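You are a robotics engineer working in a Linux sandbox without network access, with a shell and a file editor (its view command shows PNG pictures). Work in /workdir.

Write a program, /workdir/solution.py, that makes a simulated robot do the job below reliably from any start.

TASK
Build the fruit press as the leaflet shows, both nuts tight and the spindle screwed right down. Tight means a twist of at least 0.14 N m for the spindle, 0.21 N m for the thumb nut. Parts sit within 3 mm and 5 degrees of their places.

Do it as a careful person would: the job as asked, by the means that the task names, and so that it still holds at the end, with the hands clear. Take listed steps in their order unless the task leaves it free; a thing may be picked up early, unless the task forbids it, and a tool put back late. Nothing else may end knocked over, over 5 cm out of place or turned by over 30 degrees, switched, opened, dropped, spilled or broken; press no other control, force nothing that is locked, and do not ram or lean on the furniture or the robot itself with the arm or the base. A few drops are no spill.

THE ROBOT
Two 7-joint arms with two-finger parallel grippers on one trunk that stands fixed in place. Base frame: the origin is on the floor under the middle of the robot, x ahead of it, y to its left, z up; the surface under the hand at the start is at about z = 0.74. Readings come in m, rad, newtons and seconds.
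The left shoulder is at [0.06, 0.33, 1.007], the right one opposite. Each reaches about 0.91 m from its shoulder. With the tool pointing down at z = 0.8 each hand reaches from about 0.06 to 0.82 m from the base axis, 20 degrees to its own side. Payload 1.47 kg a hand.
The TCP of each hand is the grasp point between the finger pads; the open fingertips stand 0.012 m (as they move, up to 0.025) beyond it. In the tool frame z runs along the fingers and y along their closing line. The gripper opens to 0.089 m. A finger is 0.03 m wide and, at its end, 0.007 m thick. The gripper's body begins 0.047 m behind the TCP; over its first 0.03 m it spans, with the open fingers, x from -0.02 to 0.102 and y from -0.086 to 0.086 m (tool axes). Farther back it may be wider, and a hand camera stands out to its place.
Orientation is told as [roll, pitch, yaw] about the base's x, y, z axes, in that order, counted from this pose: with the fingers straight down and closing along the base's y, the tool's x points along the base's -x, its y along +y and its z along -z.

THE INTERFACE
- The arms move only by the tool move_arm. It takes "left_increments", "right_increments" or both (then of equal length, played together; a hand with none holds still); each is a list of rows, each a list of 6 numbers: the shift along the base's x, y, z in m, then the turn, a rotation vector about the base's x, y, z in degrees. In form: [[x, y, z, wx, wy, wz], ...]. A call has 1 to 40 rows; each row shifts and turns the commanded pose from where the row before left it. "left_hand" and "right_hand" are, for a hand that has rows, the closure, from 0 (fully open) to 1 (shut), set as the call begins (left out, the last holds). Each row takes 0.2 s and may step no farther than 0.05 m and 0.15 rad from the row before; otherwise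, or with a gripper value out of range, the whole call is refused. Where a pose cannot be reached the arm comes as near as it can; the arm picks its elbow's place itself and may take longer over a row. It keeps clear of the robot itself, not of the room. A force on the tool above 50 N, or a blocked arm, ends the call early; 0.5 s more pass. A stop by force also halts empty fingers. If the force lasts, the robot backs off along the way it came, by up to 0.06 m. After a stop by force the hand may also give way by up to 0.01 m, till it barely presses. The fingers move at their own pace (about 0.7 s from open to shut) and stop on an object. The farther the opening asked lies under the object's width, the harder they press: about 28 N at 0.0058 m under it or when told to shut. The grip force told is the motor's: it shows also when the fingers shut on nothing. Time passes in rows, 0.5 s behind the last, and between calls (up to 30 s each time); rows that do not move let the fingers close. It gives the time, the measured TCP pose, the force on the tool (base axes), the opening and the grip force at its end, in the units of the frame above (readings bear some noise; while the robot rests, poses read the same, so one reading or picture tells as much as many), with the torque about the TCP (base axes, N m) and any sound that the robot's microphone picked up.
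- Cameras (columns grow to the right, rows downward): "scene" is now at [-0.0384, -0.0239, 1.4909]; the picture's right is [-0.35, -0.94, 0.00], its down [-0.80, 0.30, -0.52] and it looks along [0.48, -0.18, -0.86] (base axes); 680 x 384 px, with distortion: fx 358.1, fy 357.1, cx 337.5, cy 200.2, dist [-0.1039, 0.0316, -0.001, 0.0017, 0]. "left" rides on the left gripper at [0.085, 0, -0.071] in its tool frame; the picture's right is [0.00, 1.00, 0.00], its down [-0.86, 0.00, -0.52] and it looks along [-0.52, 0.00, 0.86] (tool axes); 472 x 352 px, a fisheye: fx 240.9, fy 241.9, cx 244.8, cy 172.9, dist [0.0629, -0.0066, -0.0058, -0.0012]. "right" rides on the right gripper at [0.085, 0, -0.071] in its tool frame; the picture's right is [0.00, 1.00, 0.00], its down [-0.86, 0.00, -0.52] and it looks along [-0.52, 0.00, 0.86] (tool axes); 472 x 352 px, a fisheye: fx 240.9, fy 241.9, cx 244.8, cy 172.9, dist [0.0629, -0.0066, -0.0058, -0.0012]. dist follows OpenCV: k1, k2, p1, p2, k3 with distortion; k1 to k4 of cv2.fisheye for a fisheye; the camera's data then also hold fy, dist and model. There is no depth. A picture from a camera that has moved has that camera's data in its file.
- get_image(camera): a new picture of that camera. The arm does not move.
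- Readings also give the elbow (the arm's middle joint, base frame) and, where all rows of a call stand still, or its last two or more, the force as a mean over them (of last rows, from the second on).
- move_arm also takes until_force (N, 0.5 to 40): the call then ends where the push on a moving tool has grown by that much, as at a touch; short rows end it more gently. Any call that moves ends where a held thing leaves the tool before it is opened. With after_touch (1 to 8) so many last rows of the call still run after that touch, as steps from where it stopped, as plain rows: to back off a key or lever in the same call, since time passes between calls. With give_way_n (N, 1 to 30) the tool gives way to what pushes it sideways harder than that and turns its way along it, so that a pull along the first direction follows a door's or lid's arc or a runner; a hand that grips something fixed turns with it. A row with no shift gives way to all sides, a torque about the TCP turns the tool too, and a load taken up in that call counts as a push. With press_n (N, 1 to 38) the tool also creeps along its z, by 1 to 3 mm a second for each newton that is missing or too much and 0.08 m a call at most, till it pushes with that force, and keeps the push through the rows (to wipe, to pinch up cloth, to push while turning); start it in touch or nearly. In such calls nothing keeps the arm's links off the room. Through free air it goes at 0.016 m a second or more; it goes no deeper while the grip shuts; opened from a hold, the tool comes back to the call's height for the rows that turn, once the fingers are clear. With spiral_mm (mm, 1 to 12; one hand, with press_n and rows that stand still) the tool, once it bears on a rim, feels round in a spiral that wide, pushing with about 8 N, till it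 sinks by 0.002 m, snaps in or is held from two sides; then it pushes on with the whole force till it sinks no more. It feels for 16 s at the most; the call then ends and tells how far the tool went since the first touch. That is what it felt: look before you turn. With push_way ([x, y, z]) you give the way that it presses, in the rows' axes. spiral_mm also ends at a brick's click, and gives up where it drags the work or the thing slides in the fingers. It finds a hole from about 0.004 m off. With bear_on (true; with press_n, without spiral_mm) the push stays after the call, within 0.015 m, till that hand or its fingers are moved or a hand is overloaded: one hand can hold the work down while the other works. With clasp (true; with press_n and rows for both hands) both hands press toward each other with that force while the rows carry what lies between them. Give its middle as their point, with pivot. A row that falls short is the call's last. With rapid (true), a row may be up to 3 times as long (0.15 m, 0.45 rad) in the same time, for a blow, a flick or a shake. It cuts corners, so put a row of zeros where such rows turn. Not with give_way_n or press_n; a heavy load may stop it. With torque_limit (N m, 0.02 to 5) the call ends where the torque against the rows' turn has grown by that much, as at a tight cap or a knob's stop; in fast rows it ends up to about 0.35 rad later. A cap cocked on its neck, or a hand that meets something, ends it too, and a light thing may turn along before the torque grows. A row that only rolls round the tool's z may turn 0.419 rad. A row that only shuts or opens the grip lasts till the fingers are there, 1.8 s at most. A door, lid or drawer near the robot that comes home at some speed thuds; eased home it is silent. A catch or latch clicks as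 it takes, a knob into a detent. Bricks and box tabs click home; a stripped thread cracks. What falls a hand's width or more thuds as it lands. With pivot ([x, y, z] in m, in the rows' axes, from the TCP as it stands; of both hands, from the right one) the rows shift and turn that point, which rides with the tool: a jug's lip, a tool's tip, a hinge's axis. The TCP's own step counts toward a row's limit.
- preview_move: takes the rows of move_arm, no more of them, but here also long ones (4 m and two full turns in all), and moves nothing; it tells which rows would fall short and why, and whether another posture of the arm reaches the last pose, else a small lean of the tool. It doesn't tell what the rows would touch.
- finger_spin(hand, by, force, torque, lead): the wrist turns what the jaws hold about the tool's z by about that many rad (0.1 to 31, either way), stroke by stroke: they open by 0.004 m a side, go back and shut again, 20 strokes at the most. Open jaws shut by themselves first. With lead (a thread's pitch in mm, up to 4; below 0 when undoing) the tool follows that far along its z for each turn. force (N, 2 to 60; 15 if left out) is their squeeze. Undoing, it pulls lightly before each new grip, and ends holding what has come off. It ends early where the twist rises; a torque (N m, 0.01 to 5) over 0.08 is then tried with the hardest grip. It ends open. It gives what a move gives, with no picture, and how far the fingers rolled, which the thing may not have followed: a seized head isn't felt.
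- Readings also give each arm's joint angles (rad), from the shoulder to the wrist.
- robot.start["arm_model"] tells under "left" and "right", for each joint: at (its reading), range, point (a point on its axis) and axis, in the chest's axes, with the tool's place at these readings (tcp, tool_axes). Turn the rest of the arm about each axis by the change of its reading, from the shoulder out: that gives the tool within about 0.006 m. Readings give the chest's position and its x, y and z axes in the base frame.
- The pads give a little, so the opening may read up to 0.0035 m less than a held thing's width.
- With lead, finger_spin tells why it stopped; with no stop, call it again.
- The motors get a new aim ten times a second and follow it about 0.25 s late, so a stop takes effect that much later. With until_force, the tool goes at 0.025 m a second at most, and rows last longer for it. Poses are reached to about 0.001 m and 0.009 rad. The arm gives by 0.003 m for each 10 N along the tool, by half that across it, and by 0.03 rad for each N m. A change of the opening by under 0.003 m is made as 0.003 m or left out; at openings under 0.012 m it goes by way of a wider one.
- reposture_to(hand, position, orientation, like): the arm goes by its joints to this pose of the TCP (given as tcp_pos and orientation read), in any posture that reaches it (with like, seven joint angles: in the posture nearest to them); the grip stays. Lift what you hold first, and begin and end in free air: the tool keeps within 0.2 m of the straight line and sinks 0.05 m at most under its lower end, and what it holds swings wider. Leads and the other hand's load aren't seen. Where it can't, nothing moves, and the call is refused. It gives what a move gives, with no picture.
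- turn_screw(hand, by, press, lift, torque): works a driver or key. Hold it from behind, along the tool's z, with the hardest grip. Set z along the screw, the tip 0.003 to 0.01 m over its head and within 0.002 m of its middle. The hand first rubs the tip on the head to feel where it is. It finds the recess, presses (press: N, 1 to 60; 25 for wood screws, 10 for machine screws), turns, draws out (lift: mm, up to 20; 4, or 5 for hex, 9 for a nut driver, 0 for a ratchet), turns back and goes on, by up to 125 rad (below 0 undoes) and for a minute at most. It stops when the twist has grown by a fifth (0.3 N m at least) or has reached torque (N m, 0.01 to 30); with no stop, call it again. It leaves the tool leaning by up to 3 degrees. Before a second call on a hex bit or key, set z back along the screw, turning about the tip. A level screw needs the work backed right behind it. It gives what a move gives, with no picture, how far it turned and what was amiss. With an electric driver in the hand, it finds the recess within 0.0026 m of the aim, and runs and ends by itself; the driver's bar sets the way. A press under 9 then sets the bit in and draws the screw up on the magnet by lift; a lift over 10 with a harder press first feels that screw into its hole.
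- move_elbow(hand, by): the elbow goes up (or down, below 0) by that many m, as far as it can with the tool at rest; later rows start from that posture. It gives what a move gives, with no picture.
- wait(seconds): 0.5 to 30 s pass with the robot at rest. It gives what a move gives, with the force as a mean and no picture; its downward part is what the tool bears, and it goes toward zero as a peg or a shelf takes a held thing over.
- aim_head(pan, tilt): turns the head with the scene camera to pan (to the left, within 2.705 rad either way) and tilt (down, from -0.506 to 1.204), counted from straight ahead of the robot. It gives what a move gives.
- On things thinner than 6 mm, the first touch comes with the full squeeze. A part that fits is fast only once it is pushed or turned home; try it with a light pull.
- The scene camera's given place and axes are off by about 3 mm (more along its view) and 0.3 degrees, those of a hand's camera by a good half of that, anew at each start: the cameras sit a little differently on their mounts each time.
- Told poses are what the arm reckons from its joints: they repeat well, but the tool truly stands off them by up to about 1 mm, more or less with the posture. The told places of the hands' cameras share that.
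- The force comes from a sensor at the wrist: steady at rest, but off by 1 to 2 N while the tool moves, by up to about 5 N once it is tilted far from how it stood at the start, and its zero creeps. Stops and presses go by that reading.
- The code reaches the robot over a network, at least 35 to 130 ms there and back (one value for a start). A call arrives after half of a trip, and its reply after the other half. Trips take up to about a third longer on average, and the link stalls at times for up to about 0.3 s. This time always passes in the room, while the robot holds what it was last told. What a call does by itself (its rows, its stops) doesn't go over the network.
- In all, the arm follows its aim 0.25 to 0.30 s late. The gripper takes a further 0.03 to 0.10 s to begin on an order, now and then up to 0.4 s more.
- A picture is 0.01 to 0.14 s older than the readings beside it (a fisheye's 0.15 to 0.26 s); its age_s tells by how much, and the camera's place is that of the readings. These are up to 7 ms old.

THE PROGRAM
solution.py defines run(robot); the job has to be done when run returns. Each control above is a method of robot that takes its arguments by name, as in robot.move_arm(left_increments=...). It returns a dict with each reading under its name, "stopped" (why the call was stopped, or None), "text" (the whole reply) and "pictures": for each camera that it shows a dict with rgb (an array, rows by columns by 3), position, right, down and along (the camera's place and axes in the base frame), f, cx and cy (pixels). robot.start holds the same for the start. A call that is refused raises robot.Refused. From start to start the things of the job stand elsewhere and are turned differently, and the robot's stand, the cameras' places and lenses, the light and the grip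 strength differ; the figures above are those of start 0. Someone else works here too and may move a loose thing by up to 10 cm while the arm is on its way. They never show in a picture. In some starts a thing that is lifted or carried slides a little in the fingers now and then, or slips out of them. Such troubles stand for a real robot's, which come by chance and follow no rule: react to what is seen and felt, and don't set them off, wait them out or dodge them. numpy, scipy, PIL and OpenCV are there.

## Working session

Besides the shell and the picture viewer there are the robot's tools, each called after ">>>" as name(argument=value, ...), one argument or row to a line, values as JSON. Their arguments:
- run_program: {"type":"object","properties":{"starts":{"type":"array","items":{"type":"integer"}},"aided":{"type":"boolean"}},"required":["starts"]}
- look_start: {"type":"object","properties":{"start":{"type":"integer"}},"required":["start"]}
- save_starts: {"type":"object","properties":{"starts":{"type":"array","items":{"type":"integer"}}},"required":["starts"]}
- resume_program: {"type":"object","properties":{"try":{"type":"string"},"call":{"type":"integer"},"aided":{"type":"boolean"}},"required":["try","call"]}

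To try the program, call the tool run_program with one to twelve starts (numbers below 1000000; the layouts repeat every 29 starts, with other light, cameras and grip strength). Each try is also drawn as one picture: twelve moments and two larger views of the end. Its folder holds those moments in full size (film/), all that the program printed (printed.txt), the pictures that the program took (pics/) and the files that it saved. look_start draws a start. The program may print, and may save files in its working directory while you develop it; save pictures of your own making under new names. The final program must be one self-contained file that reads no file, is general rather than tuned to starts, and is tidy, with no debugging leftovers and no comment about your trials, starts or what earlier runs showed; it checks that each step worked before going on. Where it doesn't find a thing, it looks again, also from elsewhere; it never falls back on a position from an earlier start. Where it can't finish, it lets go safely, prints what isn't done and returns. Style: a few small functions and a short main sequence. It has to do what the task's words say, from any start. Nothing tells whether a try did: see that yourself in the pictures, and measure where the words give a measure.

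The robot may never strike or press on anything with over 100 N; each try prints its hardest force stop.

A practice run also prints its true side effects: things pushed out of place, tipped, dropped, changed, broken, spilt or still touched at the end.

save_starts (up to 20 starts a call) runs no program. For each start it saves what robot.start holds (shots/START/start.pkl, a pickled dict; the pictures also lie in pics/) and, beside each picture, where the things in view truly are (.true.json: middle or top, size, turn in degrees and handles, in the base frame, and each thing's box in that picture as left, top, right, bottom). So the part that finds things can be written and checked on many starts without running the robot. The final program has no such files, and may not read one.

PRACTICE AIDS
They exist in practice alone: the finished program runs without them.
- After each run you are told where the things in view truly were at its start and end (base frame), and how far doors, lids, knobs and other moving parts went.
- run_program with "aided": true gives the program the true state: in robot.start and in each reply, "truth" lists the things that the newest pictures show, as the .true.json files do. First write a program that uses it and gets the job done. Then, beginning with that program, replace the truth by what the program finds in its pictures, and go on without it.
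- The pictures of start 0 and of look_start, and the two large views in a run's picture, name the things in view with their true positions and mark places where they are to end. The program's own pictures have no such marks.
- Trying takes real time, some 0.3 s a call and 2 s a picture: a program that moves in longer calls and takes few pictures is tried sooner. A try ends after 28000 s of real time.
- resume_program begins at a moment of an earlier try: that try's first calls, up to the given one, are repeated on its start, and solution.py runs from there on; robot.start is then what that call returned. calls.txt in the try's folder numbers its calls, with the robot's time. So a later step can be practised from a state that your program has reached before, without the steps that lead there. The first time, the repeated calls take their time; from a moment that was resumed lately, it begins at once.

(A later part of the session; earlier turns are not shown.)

```bash
cd /workdir; cat src/look.py src/main.py
```

```text
# ---------------------------------------------------------------- looking about

STATIONS = (0.36, 45), (0.60, 42), (0.56, 8), (0.56, -26), (0.34, -38), (0.30, 2)


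def rise(bench, hand, load=None, height=0.0):
    """The poses that take a hand straight up, above everything and to a height."""
    foot = hand.pose
    heights = np.linspace(0, max(bench.sky(foot, load)[2, 3], height) - foot[2, 3], 5)[1:]
    return [shifted(foot, z=z) for z in heights if z > MM]


def travel(bench, hand, pose, load=None, opening=None):
    """Up, across above everything, and down to a pose."""
    if hand is not bench.busy:
        park(bench)
    height = max(bench.sky(end, load)[2, 3] for end in (hand.pose, pose))
    if not load and (hand is not bench.busy or hand.contorted()):
        height += 0.05
        hand.move(*rise(bench, hand, height=height))
        hand.reposture(hand.within_reach(shifted(pose, z=height - pose[2, 3])))
    bench.busy = hand
    down = [hand.within_reach(shifted(pose, z=z)) for z in np.linspace(height - pose[2, 3], 0, 9 if load else 4)]
    hand.move(*rise(bench, hand, load, height), *down, pace=1 if load else 1.5, opening=opening)


def park(bench):
    hand = bench.busy
    with contextlib.suppress(Trouble):
        hand.move(*rise(bench, hand, height=bench.sky(hand.pose)[2, 3] + 0.05))
    hand.reposture(aimed((0.24, hand.sign * 0.63, 1.1), hand.sign * 60))


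def look_at(bench, hand, target, turn=0, lean=-18, close=False):
    """A view of a point from above everything or from close by, turned and leaning as far as the arm allows."""
    for low, share in itertools.product((close, False), (1, 0.7, 0.4, 0)):
        tool = aimed((0, 0, 0), bearing_of(target - hand.shoulder) + share * turn, share * lean)
        sight, camera = apply(tool, (-0.31, 0, 0.95)), apply(tool, (0.085, 0, -0.071))
        height = target[2] + 0.09 if low else bench.sky(tool)[2, 3] + 0.01
        pose = hand.within_reach(frame(target - camera + sight * (height + camera[2] - target[2]) / sight[2]) @ tool)
        if strain(hand, pose) < np.inf and bench.room(hand, pose, FULL_OPENING) > 15 * MM:
            travel(bench, hand, pose, opening=FULL_OPENING)
            break
    return hand.look()


def look_around(bench, hand, target, close=False):
    return [look_at(bench, hand, target, turn, lean, close) for turn, lean in ((0, -25), (-80, 0), (80, 0))]


def sweep(bench, turn=0):
    hand, views = bench.right, []
    for radius, heading in STATIONS:
        pose = aimed(hand.shoulder * (1, 1, 0) + around(radius, heading, 1.07), heading + turn, -18)
        travel(bench, hand, pose, opening=FULL_OPENING)
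        views.append(hand.look())
    return views


def calibrate(bench, hand):
    """Learn how the hand's camera truly sits, and where the base stands as this arm reckons it."""
    base = bench.base
    views = [look_at(bench, hand, apply(base.pose, (0, 0, 0.05)), turn, lean)
             for turn, lean in ((0, -18), (-85, -10), (-85, -35), (0, 10), (85, -35), (85, -10))]
    pose = shifted(base.pose, z=TABLE_Z - base.pose[2, 3])
    for _ in range(2):
        mount, guess = views[0].mount, pose
        values, match = adjust(views, BASE, lambda view, v: (nudged(guess, v, guess), view.told @ nudged(mount, v[6:], np.eye(4))),
                               (5, 5, 0.7, 0, 0, 2, 2, 2, 3, 0.3, 0.3, 0.3), bench.bodies(base), np.zeros(12), (6, 4, 3, 2, 1.5, 1.5))
        pose, hand.mount = nudged(guess, values, guess), nudged(mount, values[6:], np.eye(4))
        for view in views:
            view.mount = hand.mount
    log("calibrated", hand.side, match, hand.mount[:3, 3] / MM, turn_of(hand.mount), pose[:3, 3], turn_of(pose))
    hand.base = pose


def refit(bench, thing, views, pose, spread):
    """Fit a resting thing from a guess of its pose, with a spread along and about the robot's axes."""
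    shape, others = bench.looks(thing)
    pose, match = fit(views, shape, pose, others, spread, inverse(pose) @ frame((pose @ thing.middle)[:3, 3]), reaches=(6, 4, 3, 2, 1.5, 1.5))
    sunk = max(TABLE_Z - apply(pose, shape.points)[:, 2].min(), min(-gap(shape, pose, others), 2.5 * MM), 0) if spread[2] else 0
    return shifted(pose, z=sunk), match


def sightings(bench, thing, views, near=None):
    """Where a thing seems to be, near a point or anywhere, as (score, pose) pairs, the likeliest first."""
    (shape, others), found = bench.looks(thing), []
    area = bench.area if near is None else np.clip(near[:2] + np.c_[[-1, 1]] * (0.12 + 1.7 * shape.radius), *bench.area)
    kin = [body for body in others if body[0] is shape]
    masked = kin if shape is STAVE else [body for body in others if body[0] is not HOLDER]
    for rest in thing.rests:
        round_, extent = thing.period < 90 and abs(rest[2, 2]) > 0.999, np.abs(apply(rest, shape.points)[:, :2]).max()
        yaws = [0] if round_ else np.arange(0, thing.period if rest is UPRIGHT else 360, np.degrees(5 * MM / extent))
        spread = (3, 3, 0, 0, 0, 3 * (not round_)) if rest is UPRIGHT or round_ else (3, 3, 4, 5, 5, 5) if shape is STAVE else (3, 3, 2, 3, 3, 3)
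        for score, guess in search(views, shape, thing.colour, rest, yaws, *area, masked, count=2):
            pose, match = refit(bench, thing, views, guess, spread)
            unlikely = gap(shape, pose, kin) < -3.5 * MM or shape is NUT and score < 0.65
            found.append((min(score, 1) + match - unlikely, pose, score, match))
    found.sort(key=lambda sighting: -sighting[0])
    log("found", thing.name, *(f"{s:.2f}+{m:.2f} {(p @ thing.middle)[:3, 3] * 1000} t{180 - tilt_of(p):.0f}" for _, p, s, m in found[:2]))
    return [sighting[:2] for sighting in found]


def survey(bench):
    views = sweep(bench)
    bench.leaflet.pose = leaflet_foot(views, (0.45, -0.92), (1.3, 0.5))
    bench.base.pose = sightings(bench, bench.base, views)[0][1]
    calibrate(bench, bench.right)
    bench.base.pose = bench.right.base
    for view in views:
        view.mount = bench.right.mount
    for thing in bench.things[2:]:
        if thing not in bench.staves:
            bench.put(thing, sightings(bench, thing, views)[0][1])
    save(bench, "survey")


def block_pose(bench, pose):
    """The block's pose, or that with its ends swapped: whichever lays its socket where the pictures show one."""
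    hand, poses, views = bench.right, (pose, pose @ flipped(BLOCK)), []
    for end in poses:
        turn = wrapped(bearing_of(-end[:3, 2]) - bearing_of(end[:3, 3] - hand.shoulder))
        views += [look_at(bench, hand, end[:3, 3], turn * (tilt_of(end) > 45), 20)] if tilt_of(end) < 135 else []
    matches = [fit(views, SOCKET, end, [(BLOCK, end), *bench.bodies(bench.block)], (1.5, 1.5, 2, 0, 0, 0))[1] for end in poses]
    log("socket", *matches)
    return poses[np.argmax([match or 0.4 for match in matches])]


def nut_pose(bench, nut, pose, views):
    """How a nut rests where it was seen: its silhouette tells if and how it lies, its boss if it stands on its head."""
    middle = apply(pose, NUT.middle)[:2]
    grid = table_grid(middle - 0.024, middle + 0.024, 0.5 * MM)
    brass = top_view(views, [view.clear(bench.bodies(nut)) for view in views], grid + (0, 0, 13 * MM), BRASS)[0] > 0.6
    if not brass.any():
        return pose

    def overlap(guess):
        inside = NUT.distance(apply(inverse(guess), grid + (0, 0, 9 * MM))) < 0.5 * MM
        return (inside & brass).sum() / (inside | brass).sum()

    spot = frame(grid[brass].mean(0))
    lying = max((spot @ yawed(yaw) @ shifted(FALLEN_NUT[1], y=MM) for yaw in range(0, 360, 5)), key=overlap)
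    boss = fit(views, BOSS, spot @ FALLEN_NUT[0], bench.bodies(nut), (0.5, 0.5, 0.5, 0, 0, 0), reaches=(2, 1.5))[1]
    log("nut", overlap(lying), overlap(lying @ flipped(NUT)), overlap(spot), bearing_of(lying[:3, 2]), boss)
    return lying if overlap(lying) > overlap(spot) else spot @ FALLEN_NUT[0] if boss > 0.3 else spot


def locate(bench, thing, near):
    """Find a thing, first near a point and then anywhere on the table."""

    def hints():
        yield near
        for turn in (0, 70):
            yield from ((pose @ thing.middle)[:3, 3] for _, pose in sightings(bench, thing, sweep(bench, turn))[:3])

    hand, enough = bench.right, 1.35 if thing.shape is STAVE else 1
    for hint in hints():
        views = [look_at(bench, hand, hint)]
        score, pose = sightings(bench, thing, views, hint)[0]
        if bench.mishaps or score < 1.3 or tilt_of(pose) < 179.9 or np.linalg.norm((pose[:3, 3] - hint)[:2]) > 0.03:
            hint = (pose @ thing.middle)[:3, 3] if score > enough else hint
            views += look_around(bench, hand, hint, close=thing.shape is NUT and score > enough)
            score, pose = sightings(bench, thing, views, hint)[0]
        if score > enough:
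            if len(views) > 1 and thing.shape in (BLOCK, NUT):
                pose = block_pose(bench, pose) if thing is bench.block else nut_pose(bench, thing, pose, views)
            return bench.put(thing, pose)
    raise Trouble(f"the {thing.name} is nowhere to be seen")


def run(robot):
    bench = Bench(robot)
    steps = {
        "finding the parts": lambda: survey(bench),
        "plate": lambda: mount(bench, bench.plate, on_base(bench, 34, 16)),
        "block": lambda: mount(bench, bench.block, on_base(bench, 48, 28)),
        "staves": lambda: mount_staves(bench),
        "black hoop": lambda: mount(bench, bench.black_hoop, on_base(bench, 50, 94)),
        "red hoop": lambda: mount(bench, bench.red_hoop, on_base(bench, 126, 18)),
        "crossbar": lambda: mount(bench, bench.bar, on_base(bench, 184, 30, yaws=[90])),
        "first thumb nut": lambda: mount_nut(bench, bench.nuts[0], -1),
        "second thumb nut": lambda: mount_nut(bench, bench.nuts[1], 1),
        "spindle": lambda: mount_spindle(bench),
    }
    for number, (name, step) in enumerate(steps.items()):
        try:
            step()
        except Trouble as trouble:
            print(f"Stopped at the step '{name}': {trouble}. Not done: {', '.join(list(steps)[number:])}.")
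            break
    park(bench)
```

```bash
cd /workdir; cat src/steps.py
```

```text
# ---------------------------------------------------------------- picking and placing

PROBES = [(0, 0), (0, 0), *(around(1.5 * MM, angle)[:2] for angle in (0, 180, 90, 270))]


def hover(bench, plan):
    """Look at the thing from just above. Returns how it has shifted from where the plan expects it."""
    hand, thing, planned = plan.hand, plan.thing, plan.thing.pose
    seen, lying = bench.rack if thing in bench.racked() else thing, tilt_of(planned) < 170
    views = [look_at(bench, hand, (planned @ thing.middle)[:3, 3])] if lying else []
    travel(bench, hand, backed(plan.pick, APPROACH), opening=plan.grip.wide)
    pose, match = refit(bench, seen, [*views, hand.look()], seen.pose, (2, 2, 1, 1, 1, 1.5) if lying else (3, 3, 0, 0, 0, 1.5 * (thing.period > 90)))
    log("hover", seen.name, match, (pose - seen.pose)[:3, 3] / MM, turn_of(pose @ inverse(seen.pose)))
    if match < (0.33 if bench.mishaps else 0.45):
        raise Trouble("it is not where it was")
    bench.put(seen, pose)
    return thing.pose @ inverse(planned)


def close_on(hand, tool, grip):
    """Feel the last way to a pose and close the fingers on what should be there."""
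    hand.line_up(backed(tool, 28 * MM), tool[:3, 3])
    short = hand.creep(tool, force=4)
    width = hand.grip(0) if short < 3 * MM else 0
    log("gripped", short / MM, width / MM, hand.read("contact_force"))
    if not -3 * MM < width - grip.width < 2 * MM:
        hand.grip(grip.wide)
        hand.move(backed(tool, APPROACH), pace=0.5)
        raise Trouble("the grip has failed")


def take(bench, plan):
    """Grip a thing and lift it."""
    hand = plan.hand
    if hand.mount is None:
        calibrate(bench, hand)
    change = hover(bench, plan)
    close_on(hand, change @ plan.pick, plan.grip)
    hand.held, plan.thing.pose = plan.grip.pose, None
    hand.move(*(change @ pose for pose in plan.lift[:1] + plan.lift[3::2] + plan.lift[-1:]), pace=0.6)


def in_hand(hand, thing):
    """Measure how a thing sits in the fingers, from the edges that stay when the hand moves.
    Returns the views taken, or none if they do not show it."""
    views, here = [hand.look()], hand.pose
    inward = bearing_of(hand.shoulder - here[:3, 3]) + 180 * (hand.wrist(here)[0] < 0.3)
    for turn in (-40, 40):
        hand.move(shifted(here, *around(0.035, inward + turn)))
        views.append(hand.look())
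    overlay = copy.copy(views[0])
    overlay.images = [view.image for view in views]
    pads = frame(apply(hand.held, (0, 0, 0.015)), (0, 0, bearing_of(hand.held[:3, 1]) - 90))

    def match_from(*pitches):
        slips = [(0, 0, z, 0, pitch, 0) for z in (0, -2.5, -5, -8) for pitch in sorted({*pitches, *np.negative(pitches)}, key=abs)]
        return fit([overlay], thing.shape, here @ inverse(hand.held), (), (1, 0.5, 2, 1, 2, 1), pads, slips)

    pose, match = match_from(0, 2, 4.5, 8)
    if match < 0.6 and (swung := match_from(*range(11, 30, 3)))[1] > match + 0.1:
        pose, match = swung
    log("in hand", thing.name, match, "foot", (hand.held @ inverse(here) @ pose)[:3, 3] / MM, turn_of(hand.held @ inverse(here) @ pose), true_gap(hand, thing, pose, here))
    if match < 0.42:
        return []
    hand.held = inverse(pose) @ here
    return views


def lower(plan, place):
    """Lower the held thing through the mouth of its seat till it bears. Tells whether it may be let go."""
    hand, thing, seat = plan.hand, plan.thing, plan.seat
    home, depth = place @ hand.held, seat.depth
    corners = apply(shifted(place, z=depth + 4 * MM), np.multiply([thing.shape.low, thing.shape.high], (1, 1, 0)))
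    hand.line_up(shifted(home, z=depth + 4 * MM), corners)
    hand.creep(shifted(home, z=depth - 8 * MM), force=3, step=1.5 * MM)
    log("mouth", (hand.pose - home)[:3, 3] / MM - (0, 0, depth / MM), turn_of(hand.pose @ inverse(home)), hand.read("contact_force"))
    if seat.threaded or thing.shape is BAR and (hand.pose - home)[2, 3] > depth - 5 * MM:
        hand.feel_in()
        log("felt", (hand.pose - home)[:3, 3] / MM, hand.read("contact_force"), hand.latest["stopped"], extras(hand.latest))
    if seat.threaded and (hand.pose - home)[2, 3] < -15 * MM:
        raise Trouble("it slides over the thread")
    if seat.threaded:
        short = hand.creep(shifted(hand.pose, z=8 * MM), force=6, step=2 * MM)
        log("pulled", short / MM, hand.read("contact_force"), hand.latest["stopped"])
        return short > 3 * MM
    if (hand.pose - home)[2, 3] < depth - 3 * MM:
        hand.creep(shifted(hand.pose, z=(home - hand.pose)[2, 3] - 4 * MM), force=8, step=3 * MM)
    log("touch", (hand.pose - home)[:3, 3] / MM, hand.read("contact_force"), hand.read("grip_width") / MM, (hand.pose - place @ plan.grip.pose)[2, 3] / MM)
    slides_home = thing.shape is STAVE and (hand.pose - place @ plan.grip.pose)[2, 3] < depth - 3.5 * MM
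    arrived = (hand.pose - home)[2, 3] < 4.5 * MM
    hand.move(shifted(hand.pose, z=1.5 * MM))
    return arrived or slides_home


def enter(bench, plan):
    """Bring the held thing into its seat."""
    hand, thing, anchor = plan.hand, plan.thing, plan.seat.anchor
    stand = hand.base if anchor is bench.base else anchor.pose
    for probe in PROBES:
        travel(bench, hand, bench.sky(plan.goal @ hand.held, (thing, hand.held)), (thing, hand.held))
        if not (views := in_hand(hand, thing)):
            continue
        home = stand @ plan.place @ hand.held
        if bench.room(hand, plan.goal @ hand.held, plan.grip.shut, thing) < -3 * MM or hand.wrist(home)[0] > FULL_STRETCH + 5 * MM:
            raise Trouble("it has slid too far in the fingers")
        above = hand.within_reach(shifted(home, z=plan.seat.depth + 9 * MM))
        travel(bench, hand, shifted(above, z=15 * MM), (thing, hand.held))
        if hand.creep(above, force=4) > 4 * MM:
            continue
        views.append(hand.look())
        for view in views:
            view.blockers.append((thing.shape, view.tool @ inverse(hand.held)))
        shape, others = bench.looks(anchor)
        seen, match = fit(views, shape, stand, others, (1, 1, 0.5, 0, 0, 0.1))
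        log("anchor", match, (seen - stand)[:3, 3] / MM, turn_of(seen @ inverse(stand)))
        if lower(plan, seen @ plan.place @ frame((*probe, 0))):
            return
    raise Trouble("it does not go in")


def arc(tool, thing, held):
    """A way down to just above a pose, which lays the held thing level again if it has swung down."""
    out = overhang(tool, thing, held)
    return [shifted(tool, *out[:2] * (1 - cos), np.linalg.norm(out) * sin + 15 * MM) for cos, sin, _ in (around(1, a) for a in (90, 60, 30, 0))]


def set_down(bench, hand, thing, tool):
    """Lower the held thing onto the table."""
    path = arc(tool, thing, hand.held)
    travel(bench, hand, bench.sky(path[0], (thing, hand.held)), (thing, hand.held))
    short = hand.creep(*path, force=6)
    if short > 0.04 + np.linalg.norm(overhang(tool, thing, hand.held)):
        raise Trouble("something is in the way")
    if short < 4 * MM:
        hand.creep(shifted(tool, z=-4 * MM), force=3, step=1.5 * MM)
    log("set down", (hand.pose - tool)[:3, 3] / MM, hand.read("contact_force"))


def let_go(bench, plan):
    hand = plan.hand
    hand.held = None
    hand.grip(plan.grip.loose)
    hand.move(backed(hand.pose, 0.04) if plan.thing is bench.spindle else shifted(hand.pose, z=0.04), pace=0.6)


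def put_aside(bench, plan):
    """Leave the held thing on a free spot."""
    hand, thing = plan.hand, plan.thing

    def cost(tool):
        rooms = [gap(thing.shape, pose @ inverse(hand.held), bench.bodies()) for pose in arc(tool, thing, hand.held)]
        return strain(hand, tool) + crowding(min(bench.room(hand, tool, plan.grip.loose), *rooms))

    tools = [stop.places[0] @ twin @ hand.held for stop in bench.table_stops(thing) for twin in thing.twins]
    set_down(bench, hand, thing, min(sorted(tools, key=functools.partial(strain, hand))[:60], key=cost))
    let_go(bench, plan)


def inspect(bench, hand, thing):
    """Measure a thing where it was left: from where the hand is and, if in doubt, from all round."""
    views, turns = [hand.look()], (0, -6, 6, -12, 12, -18, 18) if thing is bench.spindle else (0,)
    for doubt in (False, True):
        views += look_around(bench, hand, (thing.pose @ thing.middle)[:3, 3]) if doubt else []
        pose, match = fit(views, thing.shape, thing.pose, bench.bodies(thing), (1.5, 1.5, 3, 1, 1, 2), thing.middle,
                          [(0, 0, 0, 0, 0, turn) for turn in turns])
        log("sits", thing.name, match, (pose - thing.pose)[:3, 3] / MM, turn_of(pose @ inverse(thing.pose)))
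        if match > 0.45:
            return pose
    raise Trouble("it is not as it was left")


def put(bench, plan):
    """Bring the held thing home, let go and see that it sits there."""
    hand, thing = plan.hand, plan.thing
    if plan.seat.anchor is bench.table:
        set_down(bench, hand, thing, plan.goal @ hand.held)
    else:
        enter(bench, plan)
    let_go(bench, plan)
    thing.pose = plan.goal
    if thing.shape is NUT and not plan.seat.threaded:
        return find_again(bench, thing, None)
    pose = inspect(bench, hand, thing)
    if apart(pose @ thing.middle, plan.goal @ thing.middle) > 7 * MM:
        raise Trouble("it is not home")
    if plan.seat.threaded:
        thing.pose = plan.goal @ yawed(turn_of(inverse(plan.goal) @ pose)[2])


def lies_at(bench, thing, pose):
    """Look for a thing at a pose, or somewhat higher or lower, and note it if it is there."""
    views = look_around(bench, bench.right, (pose @ thing.middle)[:3, 3])
    found, match = fit(views, thing.shape, pose, bench.bodies(thing), (1.5, 1.5, 3, 1, 1, 2), thing.middle,
                       [(0, 0, z, 0, 0, 0) for z in sorted(range(-20, 21, 4), key=abs)])
    log("lies at", thing.name, match, (found - pose)[:3, 3] / MM, turn_of(found @ inverse(pose)))
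    if match > 0.5:
        thing.pose = found
    return match > 0.5


def find_again(bench, thing, near, expected=None):
    """Forget where a thing was and look for it: at a pose where it is expected, near a point, or anywhere."""
    if thing in bench.racked():
        locate(bench, bench.rack, bench.rack.pose[:3, 3])
    near = (near if thing.pose is None else thing.pose[:3, 3]) * (1, 1, 0) + (0, 0, TABLE_Z)
    thing.pose = None
    if expected is None or np.linalg.norm((expected[:3, 3] - near)[:2]) > 0.06 + thing.shape.radius or not lies_at(bench, thing, expected):
        locate(bench, thing, near)


def recover(bench, plan):
    """After a mishap: put down what is still held, and find the thing again."""
    hand = plan.hand
    for _ in range(3):
        if hand.held is not None and hand.read("grip_width") > plan.grip.width / 2:
            with contextlib.suppress(Trouble):
                put_aside(bench, plan)
    hand.held = None
    find_again(bench, plan.thing, hand.pose[:3, 3], plan.goal if plan.seat.depth else None)


def drag(bench, thing):
    """Draw a thing that lies too close to others for a grip toward a free spot, with the fingertips."""
    start, others, spots = thing.pose, bench.bodies(thing), bench.free_spots(thing, thing.pose)
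    top = np.r_[apply(start, thing.shape.middle)[:2], apply(start, thing.shape.points)[:, 2].max() - 2 * MM]
    least = min(gap(thing.shape, start, others), 0) - 2 * MM
    ways = [way for way in np.array([around(0.06, angle) for angle in range(0, 360, 20)])
            if np.all((top + way)[:2] > np.minimum(top[:2], bench.area[0] + 0.08))
            and all(gap(thing.shape, shifted(start, *way * share), others) > least for share in (0.1, 0.3, 0.6, 1))]
    ways.sort(key=lambda way: np.linalg.norm(top + way - spots, axis=1).min())
    tools = [(hand, frame(top, (0, 0, bearing)) @ pinch(0, -0.7 * lean, 0, lean).pose)
             for hand in bench.hands for bearing in range(0, 360, 30) for lean in (-20, 0, 20)]
    for way, (hand, tool) in itertools.product(ways, sorted(tools, key=lambda choice: strain(*choice))):
        path = [shifted(tool, z=0.04), *(shifted(tool, *way * share) for share in (0, 0.5, 1))]
        if all(strain(hand, pose) < np.inf and bench.room(hand, pose, 0, thing) > 3 * MM for pose in path):
            travel(bench, hand, shifted(tool, z=0.03), opening=0)
            short = hand.creep(shifted(tool, z=-0.02), force=3)
            hand.creep(*(shifted(hand.pose, *way[:2] * share, -2 * MM) for share in (0, 1)), force=20)
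            log("dragged", hand.side, way / MM, short / MM, hand.read("contact_force"), hand.latest["stopped"])
            return hand.move(shifted(hand.pose, z=0.04))


def free(bench, things):
    """Where no way is found: make room round one of the things, another each time, and find it again."""
    stuck = [thing for thing in things if thing.fallen or thing.shape is NUT] or things
    thing = stuck[bench.mishaps.count(None) % len(stuck)]
    if thing.pose is not None and (thing.fallen or thing.shape is NUT):
        drag(bench, thing)
    find_again(bench, thing, bench.base.pose[:3, 3])


def install(bench, things, seat):
    """Bring one of the things into a seat. Returns which."""
    for _ in range(16):
        plan = None
        try:
            plan = next_leg(bench, [thing for thing in things if thing.pose is not None], seat)
            log("PLAN", plan.thing.name, plan.seat.anchor.name, plan.place[:3, 3] / MM, desc(plan))
            take(bench, plan)
            put(bench, plan)
            if plan.seat is seat:
                bench.mishaps = []
                return plan.thing
        except Trouble as trouble:
            print(f"{things[0].name}: {trouble}")
            if bench.mishaps.count(None) > 4 and not plan:
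                raise
            bench.mishaps += [plan.hand, plan.grip] if plan else [None]
            with contextlib.suppress(Trouble):
                recover(bench, plan) if plan else free(bench, things)
    raise Trouble("it could not be put in its place")


# ---------------------------------------------------------------- screwing

def tighten(bench, thing, grip, pitch, stroke, torque, height):
    """Screw a nut or the spindle down from above until it is tight at its height over the base."""
    hand = bench.right
    thing.pose, match = fit(look_around(bench, hand, (thing.pose @ thing.middle)[:3, 3]), thing.shape, thing.pose, bench.bodies(thing),
                            (1, 1, 2, 0, 0, 5 * (thing.period > 90)), thing.middle)
    axis = thing.pose[:2, 3]
    log("axis", match, apply(inverse(bench.base.pose), thing.pose[:3, 3]) / MM)
    for _ in range(16):
        tool = min((thing.pose @ twin @ grip.pose for twin in thing.twins), key=lambda pose: abs(hand.wrist(pose)[1] - 55))
        if np.linalg.norm((tool - hand.pose)[:2, 3]) > 5 * MM or hand.contorted():
            travel(bench, hand, backed(tool, 28 * MM), opening=grip.wide)
        close_on(hand, tool, grip)
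        by = stroke or np.radians(hand.wrist(tool)[1] + 125)
        reply = hand.call("finger_spin", hand=hand.side, by=by, lead=pitch / MM, torque=torque, force=20)
        left = hand.pose @ inverse(grip.pose)
        thing.pose = frame((*axis, left[2, 3]), (0, 0, bearing_of(left[:3, 0])))
        log("spun", by, hand.wrist(hand.pose)[1], (thing.pose[2, 3] - TABLE_Z) / MM, reply["stopped"], extras(reply))
        hand.move(backed(hand.pose, 28 * MM), opening=grip.wide)
        seen = inspect(bench, hand, thing)
        thing.pose = frame((*axis, seen[2, 3]), (0, 0, bearing_of(seen[:3, 0])))
        if reply["stopped"] and (seen - bench.base.pose)[2, 3] < height + 4 * MM:
            return
    raise Trouble("it does not get tight")


# ---------------------------------------------------------------- the job

def on_base(bench, z, depth, at=(0, 0), yaws=(0,), threaded=False):
    return Seat(bench.base, [frame(np.multiply((*at, z), MM), (0, 0, yaw)) for yaw in yaws], depth * MM, threaded)


def mount(bench, thing, seat):
    locate(bench, thing, thing.pose[:3, 3])
    install(bench, [thing], seat)
    save(bench, thing.name.replace(" ", "_"))


def mount_staves(bench):
    """The slots by the posts take a stave held by its edges, so two end staves are freed first."""
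    loose = list(bench.staves)
    locate(bench, bench.rack, bench.rack.pose[:3, 3])
    for angle in (0, 30, 90, 270, 60, 330, 300, 120, 150, 180, 210, 240):
        choice = loose if angle > 30 else [stave for stave in loose if bench.staves.index(stave) in (2, 3, 8, 9)]
        loose.remove(install(bench, choice, on_base(bench, 34, 16, around(55, angle)[:2], [angle + 90])))
    save(bench, "staves")


def screw_on(bench, thing, seat, grip, **thread):
    """Start a nut or the spindle on its thread and tighten it. If it comes off, it is started anew."""
    for attempt in range(3):
        if not (attempt and lies_at(bench, thing, thing.pose)):
            mount(bench, thing, seat)
        try:
            return tighten(bench, thing, grip, **thread)
        except Trouble as trouble:
            print(f"{thing.name}: {trouble}")
            bench.right.grip(grip.wide)
    raise Trouble("it could not be tightened")


def mount_nut(bench, nut, side):
    seat = on_base(bench, 208, 6, (0, side * 100), threaded=True)
    screw_on(bench, nut, seat, NUT_GRIPS[3], pitch=1.5 * MM, stroke=30, torque=0.3, height=199 * MM)


def mount_spindle(bench):
    seat = on_base(bench, 198, 2, yaws=range(0, 180, 20), threaded=True)
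    screw_on(bench, bench.spindle, seat, SPINDLE_GRIPS[0], pitch=4 * MM, stroke=None, torque=0.21, height=181 * MM)
```

```bash
cd /workdir; cat src/geometry.py src/parts.py src/vision.py src/search.py
```

```text
import contextlib
import copy
import dataclasses
import functools
import itertools

import cv2
import numpy as np
from scipy.spatial import KDTree
from scipy.spatial.transform import Rotation

MM = 0.001


class Trouble(Exception):
    """A step did not go as it should."""


# ---------------------------------------------------------------- frames and shapes

def frame(at=(0, 0, 0), turn=(0, 0, 0)):
    """A pose as a 4x4 matrix, from a place and a rotation vector in degrees."""
    pose = np.eye(4)
    pose[:3, :3] = Rotation.from_rotvec(turn, degrees=True).as_matrix()
    pose[:3, 3] = at
    return pose


def yawed(degrees):
    return frame(turn=(0, 0, degrees))


def shifted(pose, x=0.0, y=0.0, z=0.0):
    return frame((x, y, z)) @ pose


def inverse(pose):
    return np.linalg.inv(pose)


def apply(pose, points):
    return np.asarray(points) @ pose[:3, :3].T + pose[:3, 3]


def turn_of(pose):
    return Rotation.from_matrix(pose[:3, :3]).as_rotvec(degrees=True)


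def around(radius, degrees, z=0):
    return radius * np.cos(np.radians(degrees)), radius * np.sin(np.radians(degrees)), z


def bearing_of(vector):
    return np.degrees(np.arctan2(vector[1], vector[0]))


def wrapped(degrees):
    return (degrees + 180) % 360 - 180


def apart(one, other):
    return np.linalg.norm(one[:3, 3] - other[:3, 3])


def both(make):
    return [make(-1), make(1)]


class Solid:
    """A box or a rod, or a hole of that form, within a part. Sizes and places are in mm."""

    def __init__(self, size, heights, at=(0, 0, 0), turn=(0, 0, 0), hole=False, seen=True):
        self.round, self.hole, self.seen = np.isscalar(size), hole, seen
        self.half = np.r_[np.broadcast_to(size, 2), heights[1] - heights[0]] * MM / 2
        self.pose = frame(np.multiply(at, MM), turn) @ frame((0, 0, np.mean(heights) * MM))
        self.back = inverse(self.pose)

    def distance(self, points):
        over = np.abs(self.back[:3, :3] @ points.T + self.back[:3, 3:])
        over = [np.hypot(*over[:2]), over[2]] if self.round else over
        over = over - self.half[int(self.round):, None]
        return np.sqrt((np.maximum(over, 0) ** 2).sum(0)) + np.minimum(over.max(0), 0)

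    def edges(self, eye, step):
        """Points along the edges and the outline seen from the eye, and their directions."""
        points, ways, lines = [], [], []
        if self.round:
            radius, height = self.half[1:]
            angle = np.linspace(0, 2 * np.pi, max(12, round(6.3 * radius / step)), endpoint=False)
            for z in (-height, height):
                points.append(np.c_[radius * np.cos(angle), radius * np.sin(angle), 0 * angle + z])
                ways.append(np.c_[-np.sin(angle), np.cos(angle), 0 * angle])
            x, y, _ = apply(self.back, eye)
            spread = np.degrees(np.arccos(radius / max(radius, np.hypot(x, y))))
            if not self.hole:
                lines = both(lambda s: (around(radius, bearing_of((x, y)) + s * spread), 2))
        else:
            for axis, a, b in itertools.product(range(3), (-1, 1), (-1, 1)):
                lines.append((np.roll([0, a, b], axis) * self.half, axis))
        for middle, axis in lines:
            count = max(1, round(2 * self.half[axis] / step))
            along = (2 * np.arange(count) + 1 - count) / (count + 0.5) * self.half[axis]
            points.append(middle + np.outer(along, np.eye(3)[axis]))
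            ways.append(np.tile(np.eye(3)[axis], (count, 1)))
        return apply(self.pose, np.vstack(points)), np.vstack(ways) @ self.pose[:3, :3].T


class Shape:
    """Solids and holes, taken in their order. `points` lie along all of its edges."""

    def __init__(self, *solids):
        self.solids = solids
        points = np.vstack([solid.edges(eye, 4 * MM)[0] for solid in solids for eye in np.diag((9, 9, 0))[:1 + solid.round]])
        self.low, self.high = points.min(0), points.max(0)
        self.middle = (self.low + self.high) / 2
        self.radius = np.linalg.norm(points - self.middle, axis=1).max()
        self.points = points[np.abs(self.distance(points)) < 0.2 * MM]

    def distance(self, points, horizon=0.02):
        """The signed distance of points from the shape, up to a horizon."""
        near = np.all((points > self.low - horizon) & (points < self.high + horizon), -1)
        result, close = np.full(near.shape, float(horizon)), points[near]
        gaps = result[near]
        for solid in self.solids if len(close) else ():
            own = solid.distance(close)
            gaps = np.maximum(gaps, -own) if solid.hole else np.minimum(gaps, own)
        result[near] = gaps
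        return result

    def edges(self, eye, step):
        points, ways = map(np.vstack, zip(*(solid.edges(eye, step) for solid in self.solids if solid.seen)))
        real = np.abs(self.distance(points)) < 0.2 * MM
        return points[real], ways[real]


def hidden(eye, points, bodies):
    """Which points lie behind one of the bodies, given as (shape, pose) pairs."""
    length = np.linalg.norm(eye - points, axis=1, keepdims=True)
    steps = np.c_[np.arange(1, 30, 2) * MM + 0 * length, 0.032 + np.linspace(0, 1, 70) * (length - 0.07)]
    rays = points[:, None] + (steps / length)[..., None] * (eye - points)[:, None]
    behind = np.zeros(len(points), bool)
    for shape, pose in bodies:
        behind[~behind] = shape.distance(apply(inverse(pose), rays[~behind]), 0).min(1) < -0.2 * MM
    return behind


def gap(shape, pose, bodies):
    """The least distance between a shape and the bodies, below 0 where they overlap."""
    least, places = 0.02, inverse(pose) @ np.reshape([place for _, place in bodies], (-1, 4, 4))
    middles = np.reshape([apply(place, other.middle) for (other, _), place in zip(bodies, places)], (-1, 3))
    for (other, _), place, distance in zip(bodies, places, shape.distance(middles, 0.4)):
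        if distance < other.radius + least:
            horizon = max(least, 0)
            least = min(least, other.distance(apply(inverse(place), shape.points), horizon).min(),
                        shape.distance(apply(place, other.points), horizon).min())
    return least


# ---------------------------------------------------------------- the kit

TABLE_Z = 0.74
BASE = Shape(*both(lambda s: Solid((100, 40), (0, 7), (0, s * 94, 0))),
             *both(lambda s: Solid((40, 24), (7, 32), (0, s * 100, 0))),
             Solid((30, 22), (28, 37), (-101, 0, 0), seen=False),
             Solid(176, (30, 46)), Solid(168, (34, 47), hole=True),
             Solid(136, (34, 50)), Solid(90, (34, 50), hole=True),
             *[Solid((12.6, 22.6), (34, 50), around(55, a), (0, 0, a), hole=True) for a in range(0, 360, 30)],
             *both(lambda s: Solid(14, (32, 184), (0, s * 100, 0))),
             *both(lambda s: Solid(7, (184, 214), (0, s * 100, 0))))
PLATE = Shape(Solid(87.5, (0, 14.5)), Solid(24, (14, 42)))
BLOCK = Shape(Solid(44, (0, 131)), Solid(25, (-1, 29), hole=True, seen=False))
SOCKET = Shape(Solid(25, (-0.5, 0)))
STAVE_SIZES = ((22, 12), (3, 107)), ((19, 9), (0, 110))
STAVE = Shape(*[Solid(*sizes) for sizes in STAVE_SIZES])
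LUGS = both(lambda s: Solid((20, 14), (2, 18), (s * 74, 0, 0)))
BLACK_HOOP = Shape(*LUGS, Solid(134, (0, 18)), Solid(126, (0, 18), hole=True), Solid(126, (-30, 50), hole=True, seen=False))
RED_HOOP = Shape(*LUGS, Solid(132, (0, 21)), Solid(126, (0, 18), hole=True), Solid(100, (17, 21), hole=True),
                 Solid(100, (-30, 50), hole=True, seen=False))
BAR = Shape(Solid((232, 32), (0, 16)), Solid(14.5, (0, 16), hole=True),
            *both(lambda s: Solid(8.4, (0, 16), (s * 100, 0, 0), hole=True)))
NUT = Shape(Solid(18, (0, 6), seen=False), Solid(18, (0, 0.1)), Solid(28, (6, 18)), Solid(8, (0, 18), hole=True))
BOSS = Shape(Solid(18, (-0.5, 0)))
SPINDLE = Shape(Solid(13.2, (0, 48)), Solid(24.3, (47.5, 66)), Solid(20.5, (47.5, 68)),
                Solid(13.6, (-45, 45), (0, 0, 57.5), (0, 90, 0)))
HOLDER = Shape(Solid((70, 60), (0, 30)), Solid(15, (4, 30), hole=True))
POCKETS = [frame((x * MM, y * MM, 6 * MM)) for x in range(-85, 86, 34) for y in (-36, 36)]
RACK = Shape(Solid((223, 118), (0, 17)), *[Solid((23, 13), (0, 11), p[:3, 3] / MM, hole=True) for p in POCKETS])
LEAFLET = Shape(Solid((60, 450), (0, 370), (26, 0, -15), (0, 30, 0)))


def flipped(shape):
    """The turn that stands a shape on its head."""
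    return frame((0, 0, shape.low[2] + shape.high[2]), (180, 0, 0))


def resting(shape, tilt, roll=0, z=0):
    """A shape rolled about its z and tipped over, its middle over the origin and its lowest point at z mm."""
    pose = frame(turn=(tilt, 0, 0)) @ frame(-shape.middle, (0, 0, roll))
    return shifted(pose, z=z * MM - apply(pose, shape.points)[:, 2].min())


FALLEN_BLOCK = [resting(BLOCK, tilt) for tilt in (90, 75)]
FALLEN_NUT = [resting(NUT, tilt) for tilt in (180, 90)]
FALLEN_STAVE = [resting(STAVE, tilt, roll, z) for tilt, z in ((90, 0), (90, 18), (77, 0), (66, 0)) for roll in (0, 90)]
FALLEN_STAVE += [resting(STAVE, tilt, 0, z) for tilt, z in ((0, 6), (0, 18), (13, 6), (50, 15))]
LYING_SPINDLE = [frame((0, 0, 12.5 * MM), (-84, 0, 0)) @ frame((0, 0, -58 * MM), (0, 0, roll)) for roll in (-6, 6)]

# Bounds of redness, blueness and brightness, counted from the table's.
RED = (0.3, 3), (-0.6, 1), (-3, 1)
HANDLE = (0.22, 3), (-0.8, 0.2), (-3, 1)
BLACK = (-1, -0.08), (0.08, 2), (-3, -0.2)
STEEL = (-1, -0.08), (0.12, 2), (-0.3, 3)
PAPER = (-1, -0.08), (0.12, 2), (0.2, 3)
BRASS = (-0.05, 0.3), (-3, -0.3), (-1, 3)
DARK_WOOD = (0.06, 0.3), (-0.45, -0.06), (-1, 0.4)
PALE_WOOD = (0, 0.25), (-0.45, -0.06), (-0.3, 1)
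BRIGHT_WOOD = (-0.05, 0.08), (-0.35, -0.04), (0.12, 1)


# ---------------------------------------------------------------- pictures

def table_grid(low, high, step):
    xs, ys = np.meshgrid(np.arange(low[0], high[0], step), np.arange(low[1], high[1], step), indexing="ij")
    return np.stack([xs, ys, 0 * xs + TABLE_Z], -1)


class View:
    """A picture with its camera. `blockers` are the (shape, pose) pairs that ride in front of it."""

    def __init__(self, picture, mount, blockers):
        self.lens, self.mount, self.blockers, self.tool = picture, mount, blockers, blockers[0][1]
        self.told = frame(picture["position"])
        axes = np.array([picture[name] for name in ("right", "down", "along")]).T
        self.told[:3, :3] = Rotation.from_matrix(axes).as_matrix()
        self.image = cv2.GaussianBlur(picture["rgb"].astype(np.float32), (0, 0), 0.6)
        self.images = [self.image]
        red, green, blue = np.moveaxis(np.log(self.image + 6), -1, 0)
        self.tones = np.stack([red - green, blue - green, green], -1)
        pixels = self.project(table_grid((0.25, -0.75), (0.85, 0.4), 0.01))
        self.tones -= np.median(self.sample(pixels, self.tones)[self.sample(pixels, self.clear()) > 0.5], 0)

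    @property
    def pose(self):
        return self.told @ self.mount

    def project(self, points, camera=None):
        x, y, z = np.moveaxis(apply(inverse(self.pose if camera is None else camera), points), -1, 0)
        radius = np.hypot(x, y) + 1e-9
        angle = np.minimum(np.arctan2(radius, z), 1.3)
        scale = angle * np.polyval([*self.lens["dist"][::-1], 1], angle ** 2) / radius
        return np.stack([self.lens["cx"] + self.lens["f"] * x * scale, self.lens["cy"] + self.lens["fy"] * y * scale], -1)

    def inside(self, pixels, margin=6):
        return np.all((pixels > margin) & (pixels < np.subtract(self.image.shape[1::-1], margin)), -1)

    def sample(self, pixels, image):
        return cv2.remap(image, pixels.astype(np.float32), None, cv2.INTER_LINEAR, borderMode=cv2.BORDER_CONSTANT)

    def clear(self, others=()):
        """A mask of the pixels that show neither the hand nor one of the other bodies."""
        mask = np.pad(np.ones(np.subtract(self.image.shape[:2], 8), np.float32), 4)
        for shape, pose in [*self.blockers, *others]:
            for solid in [solid for solid in shape.solids if solid.distance(apply(inverse(pose), [self.pose[:3, 3]])) > 0.03]:
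                pixels = self.project(apply(pose, solid.edges(np.ones(3), 5 * MM)[0]))
                if not solid.hole and self.inside(pixels).any():
                    cv2.fillConvexPoly(mask, cv2.convexHull(np.int32(pixels[self.inside(pixels, -40)] + 0.5)), 0)
        return cv2.erode(mask, np.ones((3, 3)))

    def outline(self, shape, pose, others, step):
        """The edge points of a shape that this picture should show, in the shape's own frame."""
        eye = self.pose[:3, 3]
        points, ways = shape.edges(apply(inverse(pose), eye), step)
        keep = self.inside(self.project(apply(pose, points)))
        keep[keep] = ~hidden(eye, apply(pose, points[keep]), [(shape, pose), *self.blockers, *others])
        return points[keep], ways[keep]

    def nearest_edges(self, pixels, normals, reach):
        """For each pixel, how far along its normal an edge lies in all images, and how clear it is."""
        offsets = np.arange(-reach - 1, reach + 1.1, 0.5)
        line = pixels[:, None] + offsets[:, None] * normals[:, None]
        along = normals[:, None, ::-1] * (1, -1)
        profile = np.mean([[self.sample(line + side * along, image) for image in self.images] for side in (-1.2, 0, 1.2)], 0)
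        slopes = np.linalg.norm(profile[:, :, 2:] - profile[:, :, :-2], axis=-1) / (profile.mean((2, 3))[..., None] + 30)
        slope = 1 / np.mean(1 / (slopes + 1e-4), 0)
        before, here, after = slope[:, :-2], slope[:, 1:-1], slope[:, 2:]
        peaks = np.where((here >= before) & (here > after), here, 0)
        best = np.argmax(np.sqrt(peaks) * np.exp(-(offsets[2:-2] / reach) ** 2), axis=1)
        before, here, after, peak = (a[np.arange(len(best)), best] for a in (before, here, after, peaks))
        between = np.clip(0.25 * (before - after) / np.minimum(before - 2 * here + after, -1e-6), -0.25, 0.25)
        return offsets[2:-2][best] + between, np.clip((peak - 0.02) / 0.06, 0, 1)


def adjust(views, shape, model, spread, others, start, reaches):
    """Find the values for which model(view, values), a pose and a camera, lays a shape's edges on
    those in the pictures. Returns them and how well the edges that fix them show, from 0 to 1."""
    values, step = np.array(start, float), np.linalg.norm(shape.high - shape.low) / 70
    outlines = [(view, *view.outline(shape, model(view, values)[0], others, step)) for view in views]
    outlines = [outline for outline in outlines if len(outline[1]) > 5]
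    if not outlines:
        return values, 0.0

    def pixels_of(view, points, change=0):
        pose, camera = model(view, values + change)
        return view.project(apply(pose, points), camera)

    for reach in reaches:
        rows = []
        for view, points, ways in outlines:
            pixels = pixels_of(view, points)
            normals = (pixels_of(view, points + ways * step) - pixels)[:, ::-1] * (1, -1)
            spacing = np.linalg.norm(normals, axis=1, keepdims=True) + 1e-9
            normals /= spacing
            slopes = [((pixels_of(view, points, change / 100) - pixels) * normals).sum(1) * 100 for change in np.diag(spread)]
            rows.append(np.column_stack([*view.nearest_edges(pixels, normals, reach), np.minimum(spacing, 2), *slopes]))
        gaps, clarity, share, slopes = np.split(np.vstack(rows), [1, 2, 3], axis=1)
        change, so_far, prior = np.zeros((len(spread), 1)), (values / np.maximum(spread, 1e-9))[:, None], np.eye(len(spread))
        for _ in range(6):
            weighted = slopes * share * clarity / (1 + ((gaps - slopes @ change) / (0.3 * reach)) ** 2)
            change = np.linalg.solve(weighted.T @ slopes + prior, weighted.T @ gaps - so_far)
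        values = values + change[:, 0] * spread
    leverage = (share * slopes @ np.linalg.inv(slopes.T @ (share * slopes) + prior) * slopes).sum(1, keepdims=True)
    return values, float(np.average(clarity * np.exp(-(gaps - slopes @ change) ** 2), weights=leverage + 1e-12))


def nudged(pose, values, pivot):
    """A pose shifted (mm) and turned (degrees) in the axes of a pivot."""
    return pivot @ frame(values[:3] * MM, values[3:6]) @ inverse(pivot) @ pose


def fit(views, shape, pose, others, spread, pivot=np.eye(4), starts=((0,) * 6,), reaches=(4, 3, 2, 1.5, 1.5)):
    """The pose near the given one that matches the pictures best, and how well it does. `spread` tells how
    far it may be off along and about the axes of the pivot, a frame within the shape."""
    pivot = pose @ pivot
    tries = [adjust(views, shape, lambda view, v: (nudged(pose, v, pivot), view.pose), spread, others, start, reaches)
             for start in starts]
    values, match = max(tries, key=lambda found: found[1] + 0.06 * (found is tries[0]))
    return nudged(pose, values, pivot), match


def top_view(views, masks, grid, colour):
    """Likeness to a colour and the edges' doubled direction on a level grid, over all views."""
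    (low, high), likeness, edges, total = np.reshape(colour, (-1, 1, 1, 3, 2)).transpose(4, 0, 1, 2, 3), 0, 0, 0.02
    for view, mask in zip(views, masks):
        pixels, way = view.project(grid), view.pose[:3, 3] - grid
        weight = view.sample(pixels, mask) * (0.1 * way[..., 2] / np.linalg.norm(way, axis=-1) ** 3) ** 1.5
        tones = view.sample(pixels, view.tones)
        down, across = np.gradient(tones * (1.5, 1.5, 1), axis=(0, 1))
        square = ((down + 1j * across) ** 2).sum(-1)
        likeness += weight * np.clip(np.minimum(tones - low, high - tones) / (0.06, 0.08, 0.2) + 0.5, 0, 1).prod(-1).max(0)
        edges += weight * square / (np.abs(square) + 0.05 ** 2)
        total += weight
    return likeness / total, edges / total


def stencils(shape, rest, step):
    """For each level of a shape seen from above: its height, where its colour and its edges lie."""
    sky = np.array([0, 0, 99.0])
    points, ways = shape.edges(apply(inverse(rest), sky), step / 2)
    points, ways = apply(rest, points), ways @ rest[:3, :3].T
    lifted = apply(inverse(rest), points[:, None] + np.outer(np.arange(3, 40, 3) * MM, (0, 0, 1)))
    top = (np.abs(ways[:, 2]) < 0.7) & (shape.distance(lifted)[:, 0] > 0.15 * MM) & (shape.distance(lifted).min(1) > 0)
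    points, ways = points[top], ways[top]
    span = int(np.hypot(*points[:, :2].T).max() / step) + 6
    patch = table_grid((-span * step,) * 2, ((span + 0.5) * step,) * 2, step) * (1, 1, 0)
    levels, found = np.round(points[:, 2] / (7 * MM)), []
    for level in [level for level in set(levels) if np.mean(levels == level) > 0.05]:
        here, height = levels == level, points[levels == level, 2].mean()
        below, above = (shape.distance(apply(inverse(rest), patch + (0, 0, height + z))) for z in (-MM, 12 * MM))
        edges = np.zeros(below.shape, complex)
        np.add.at(edges, tuple((points[here, :2] / step + span).round().astype(int).T), -(ways[here] @ (1, -1j, 0)) ** 2)
        inner, outer = (below < 0) & (above > 0), (below > 3 * MM) & (below < 9 * MM)
        found.append((height, here.mean() * (inner / max(1, inner.sum()) - outer / outer.sum()), edges / len(points)))
    return found


def search(views, shape, colour, rest, yaws, low, high, others=(), count=3, step=2 * MM):
    """The poses on the table where a shape's colour and edges show best, with their scores."""
    grid, masks = table_grid(low, high, step), [view.clear(others) for view in views]
    scores = np.zeros((len(yaws), *grid.shape[:2]), np.float32)
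    for height, paint, rim in stencils(shape, rest, step):
        likeness, edges = top_view(views, masks, grid + (0, 0, height), colour)
        for score, yaw in zip(scores, yaws):
            turn = cv2.getRotationMatrix2D((len(rim) // 2,) * 2, float(yaw), 1)
            turned = rim * np.exp(-2j * np.radians(yaw))
            for layer, kernel in ((likeness, paint / 2), (edges.real, turned.real), (edges.imag, -turned.imag)):
                kernel = cv2.warpAffine(np.float32(kernel), turn, kernel.shape)
                score += cv2.filter2D(np.float32(layer), -1, kernel, borderType=cv2.BORDER_CONSTANT)
    best, turn, found = scores.max(0), scores.argmax(0), []
    for _ in range(count):
        at = np.unravel_index(best.argmax(), best.shape)
        found.append((float(best[at]), frame(grid[at], (0, 0, yaws[turn[at]])) @ rest))
        best[np.linalg.norm(grid - grid[at], axis=-1) < 0.02] = -1
    return found


def leaflet_foot(views, low, high, step=4 * MM):
    """The middle of the edge that the leaflet stands on, facing away from the robot."""
    grid = table_grid(low, high, step)
    paper = top_view(views, [view.clear() for view in views], grid, PAPER)[0] > 0.5
    blobs = cv2.findContours(np.uint8(paper), cv2.RETR_EXTERNAL, cv2.CHAIN_APPROX_NONE)[0]
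    corners = cv2.approxPolyDP(cv2.convexHull(max(blobs, key=cv2.contourArea)), 3, True)[:, 0]
    corners = grid[corners[:, 1], corners[:, 0]]
    sides = [(a, b) for a, b in zip(corners, np.roll(corners, 1, 0)) if abs(a[1] - b[1]) > 0.15]
    a, b = sorted(min(sides, key=lambda side: side[0][0] + side[1][0]), key=lambda corner: corner[1])
    return frame((a + b) / 2, (0, 0, bearing_of(b - a) - 90))
```

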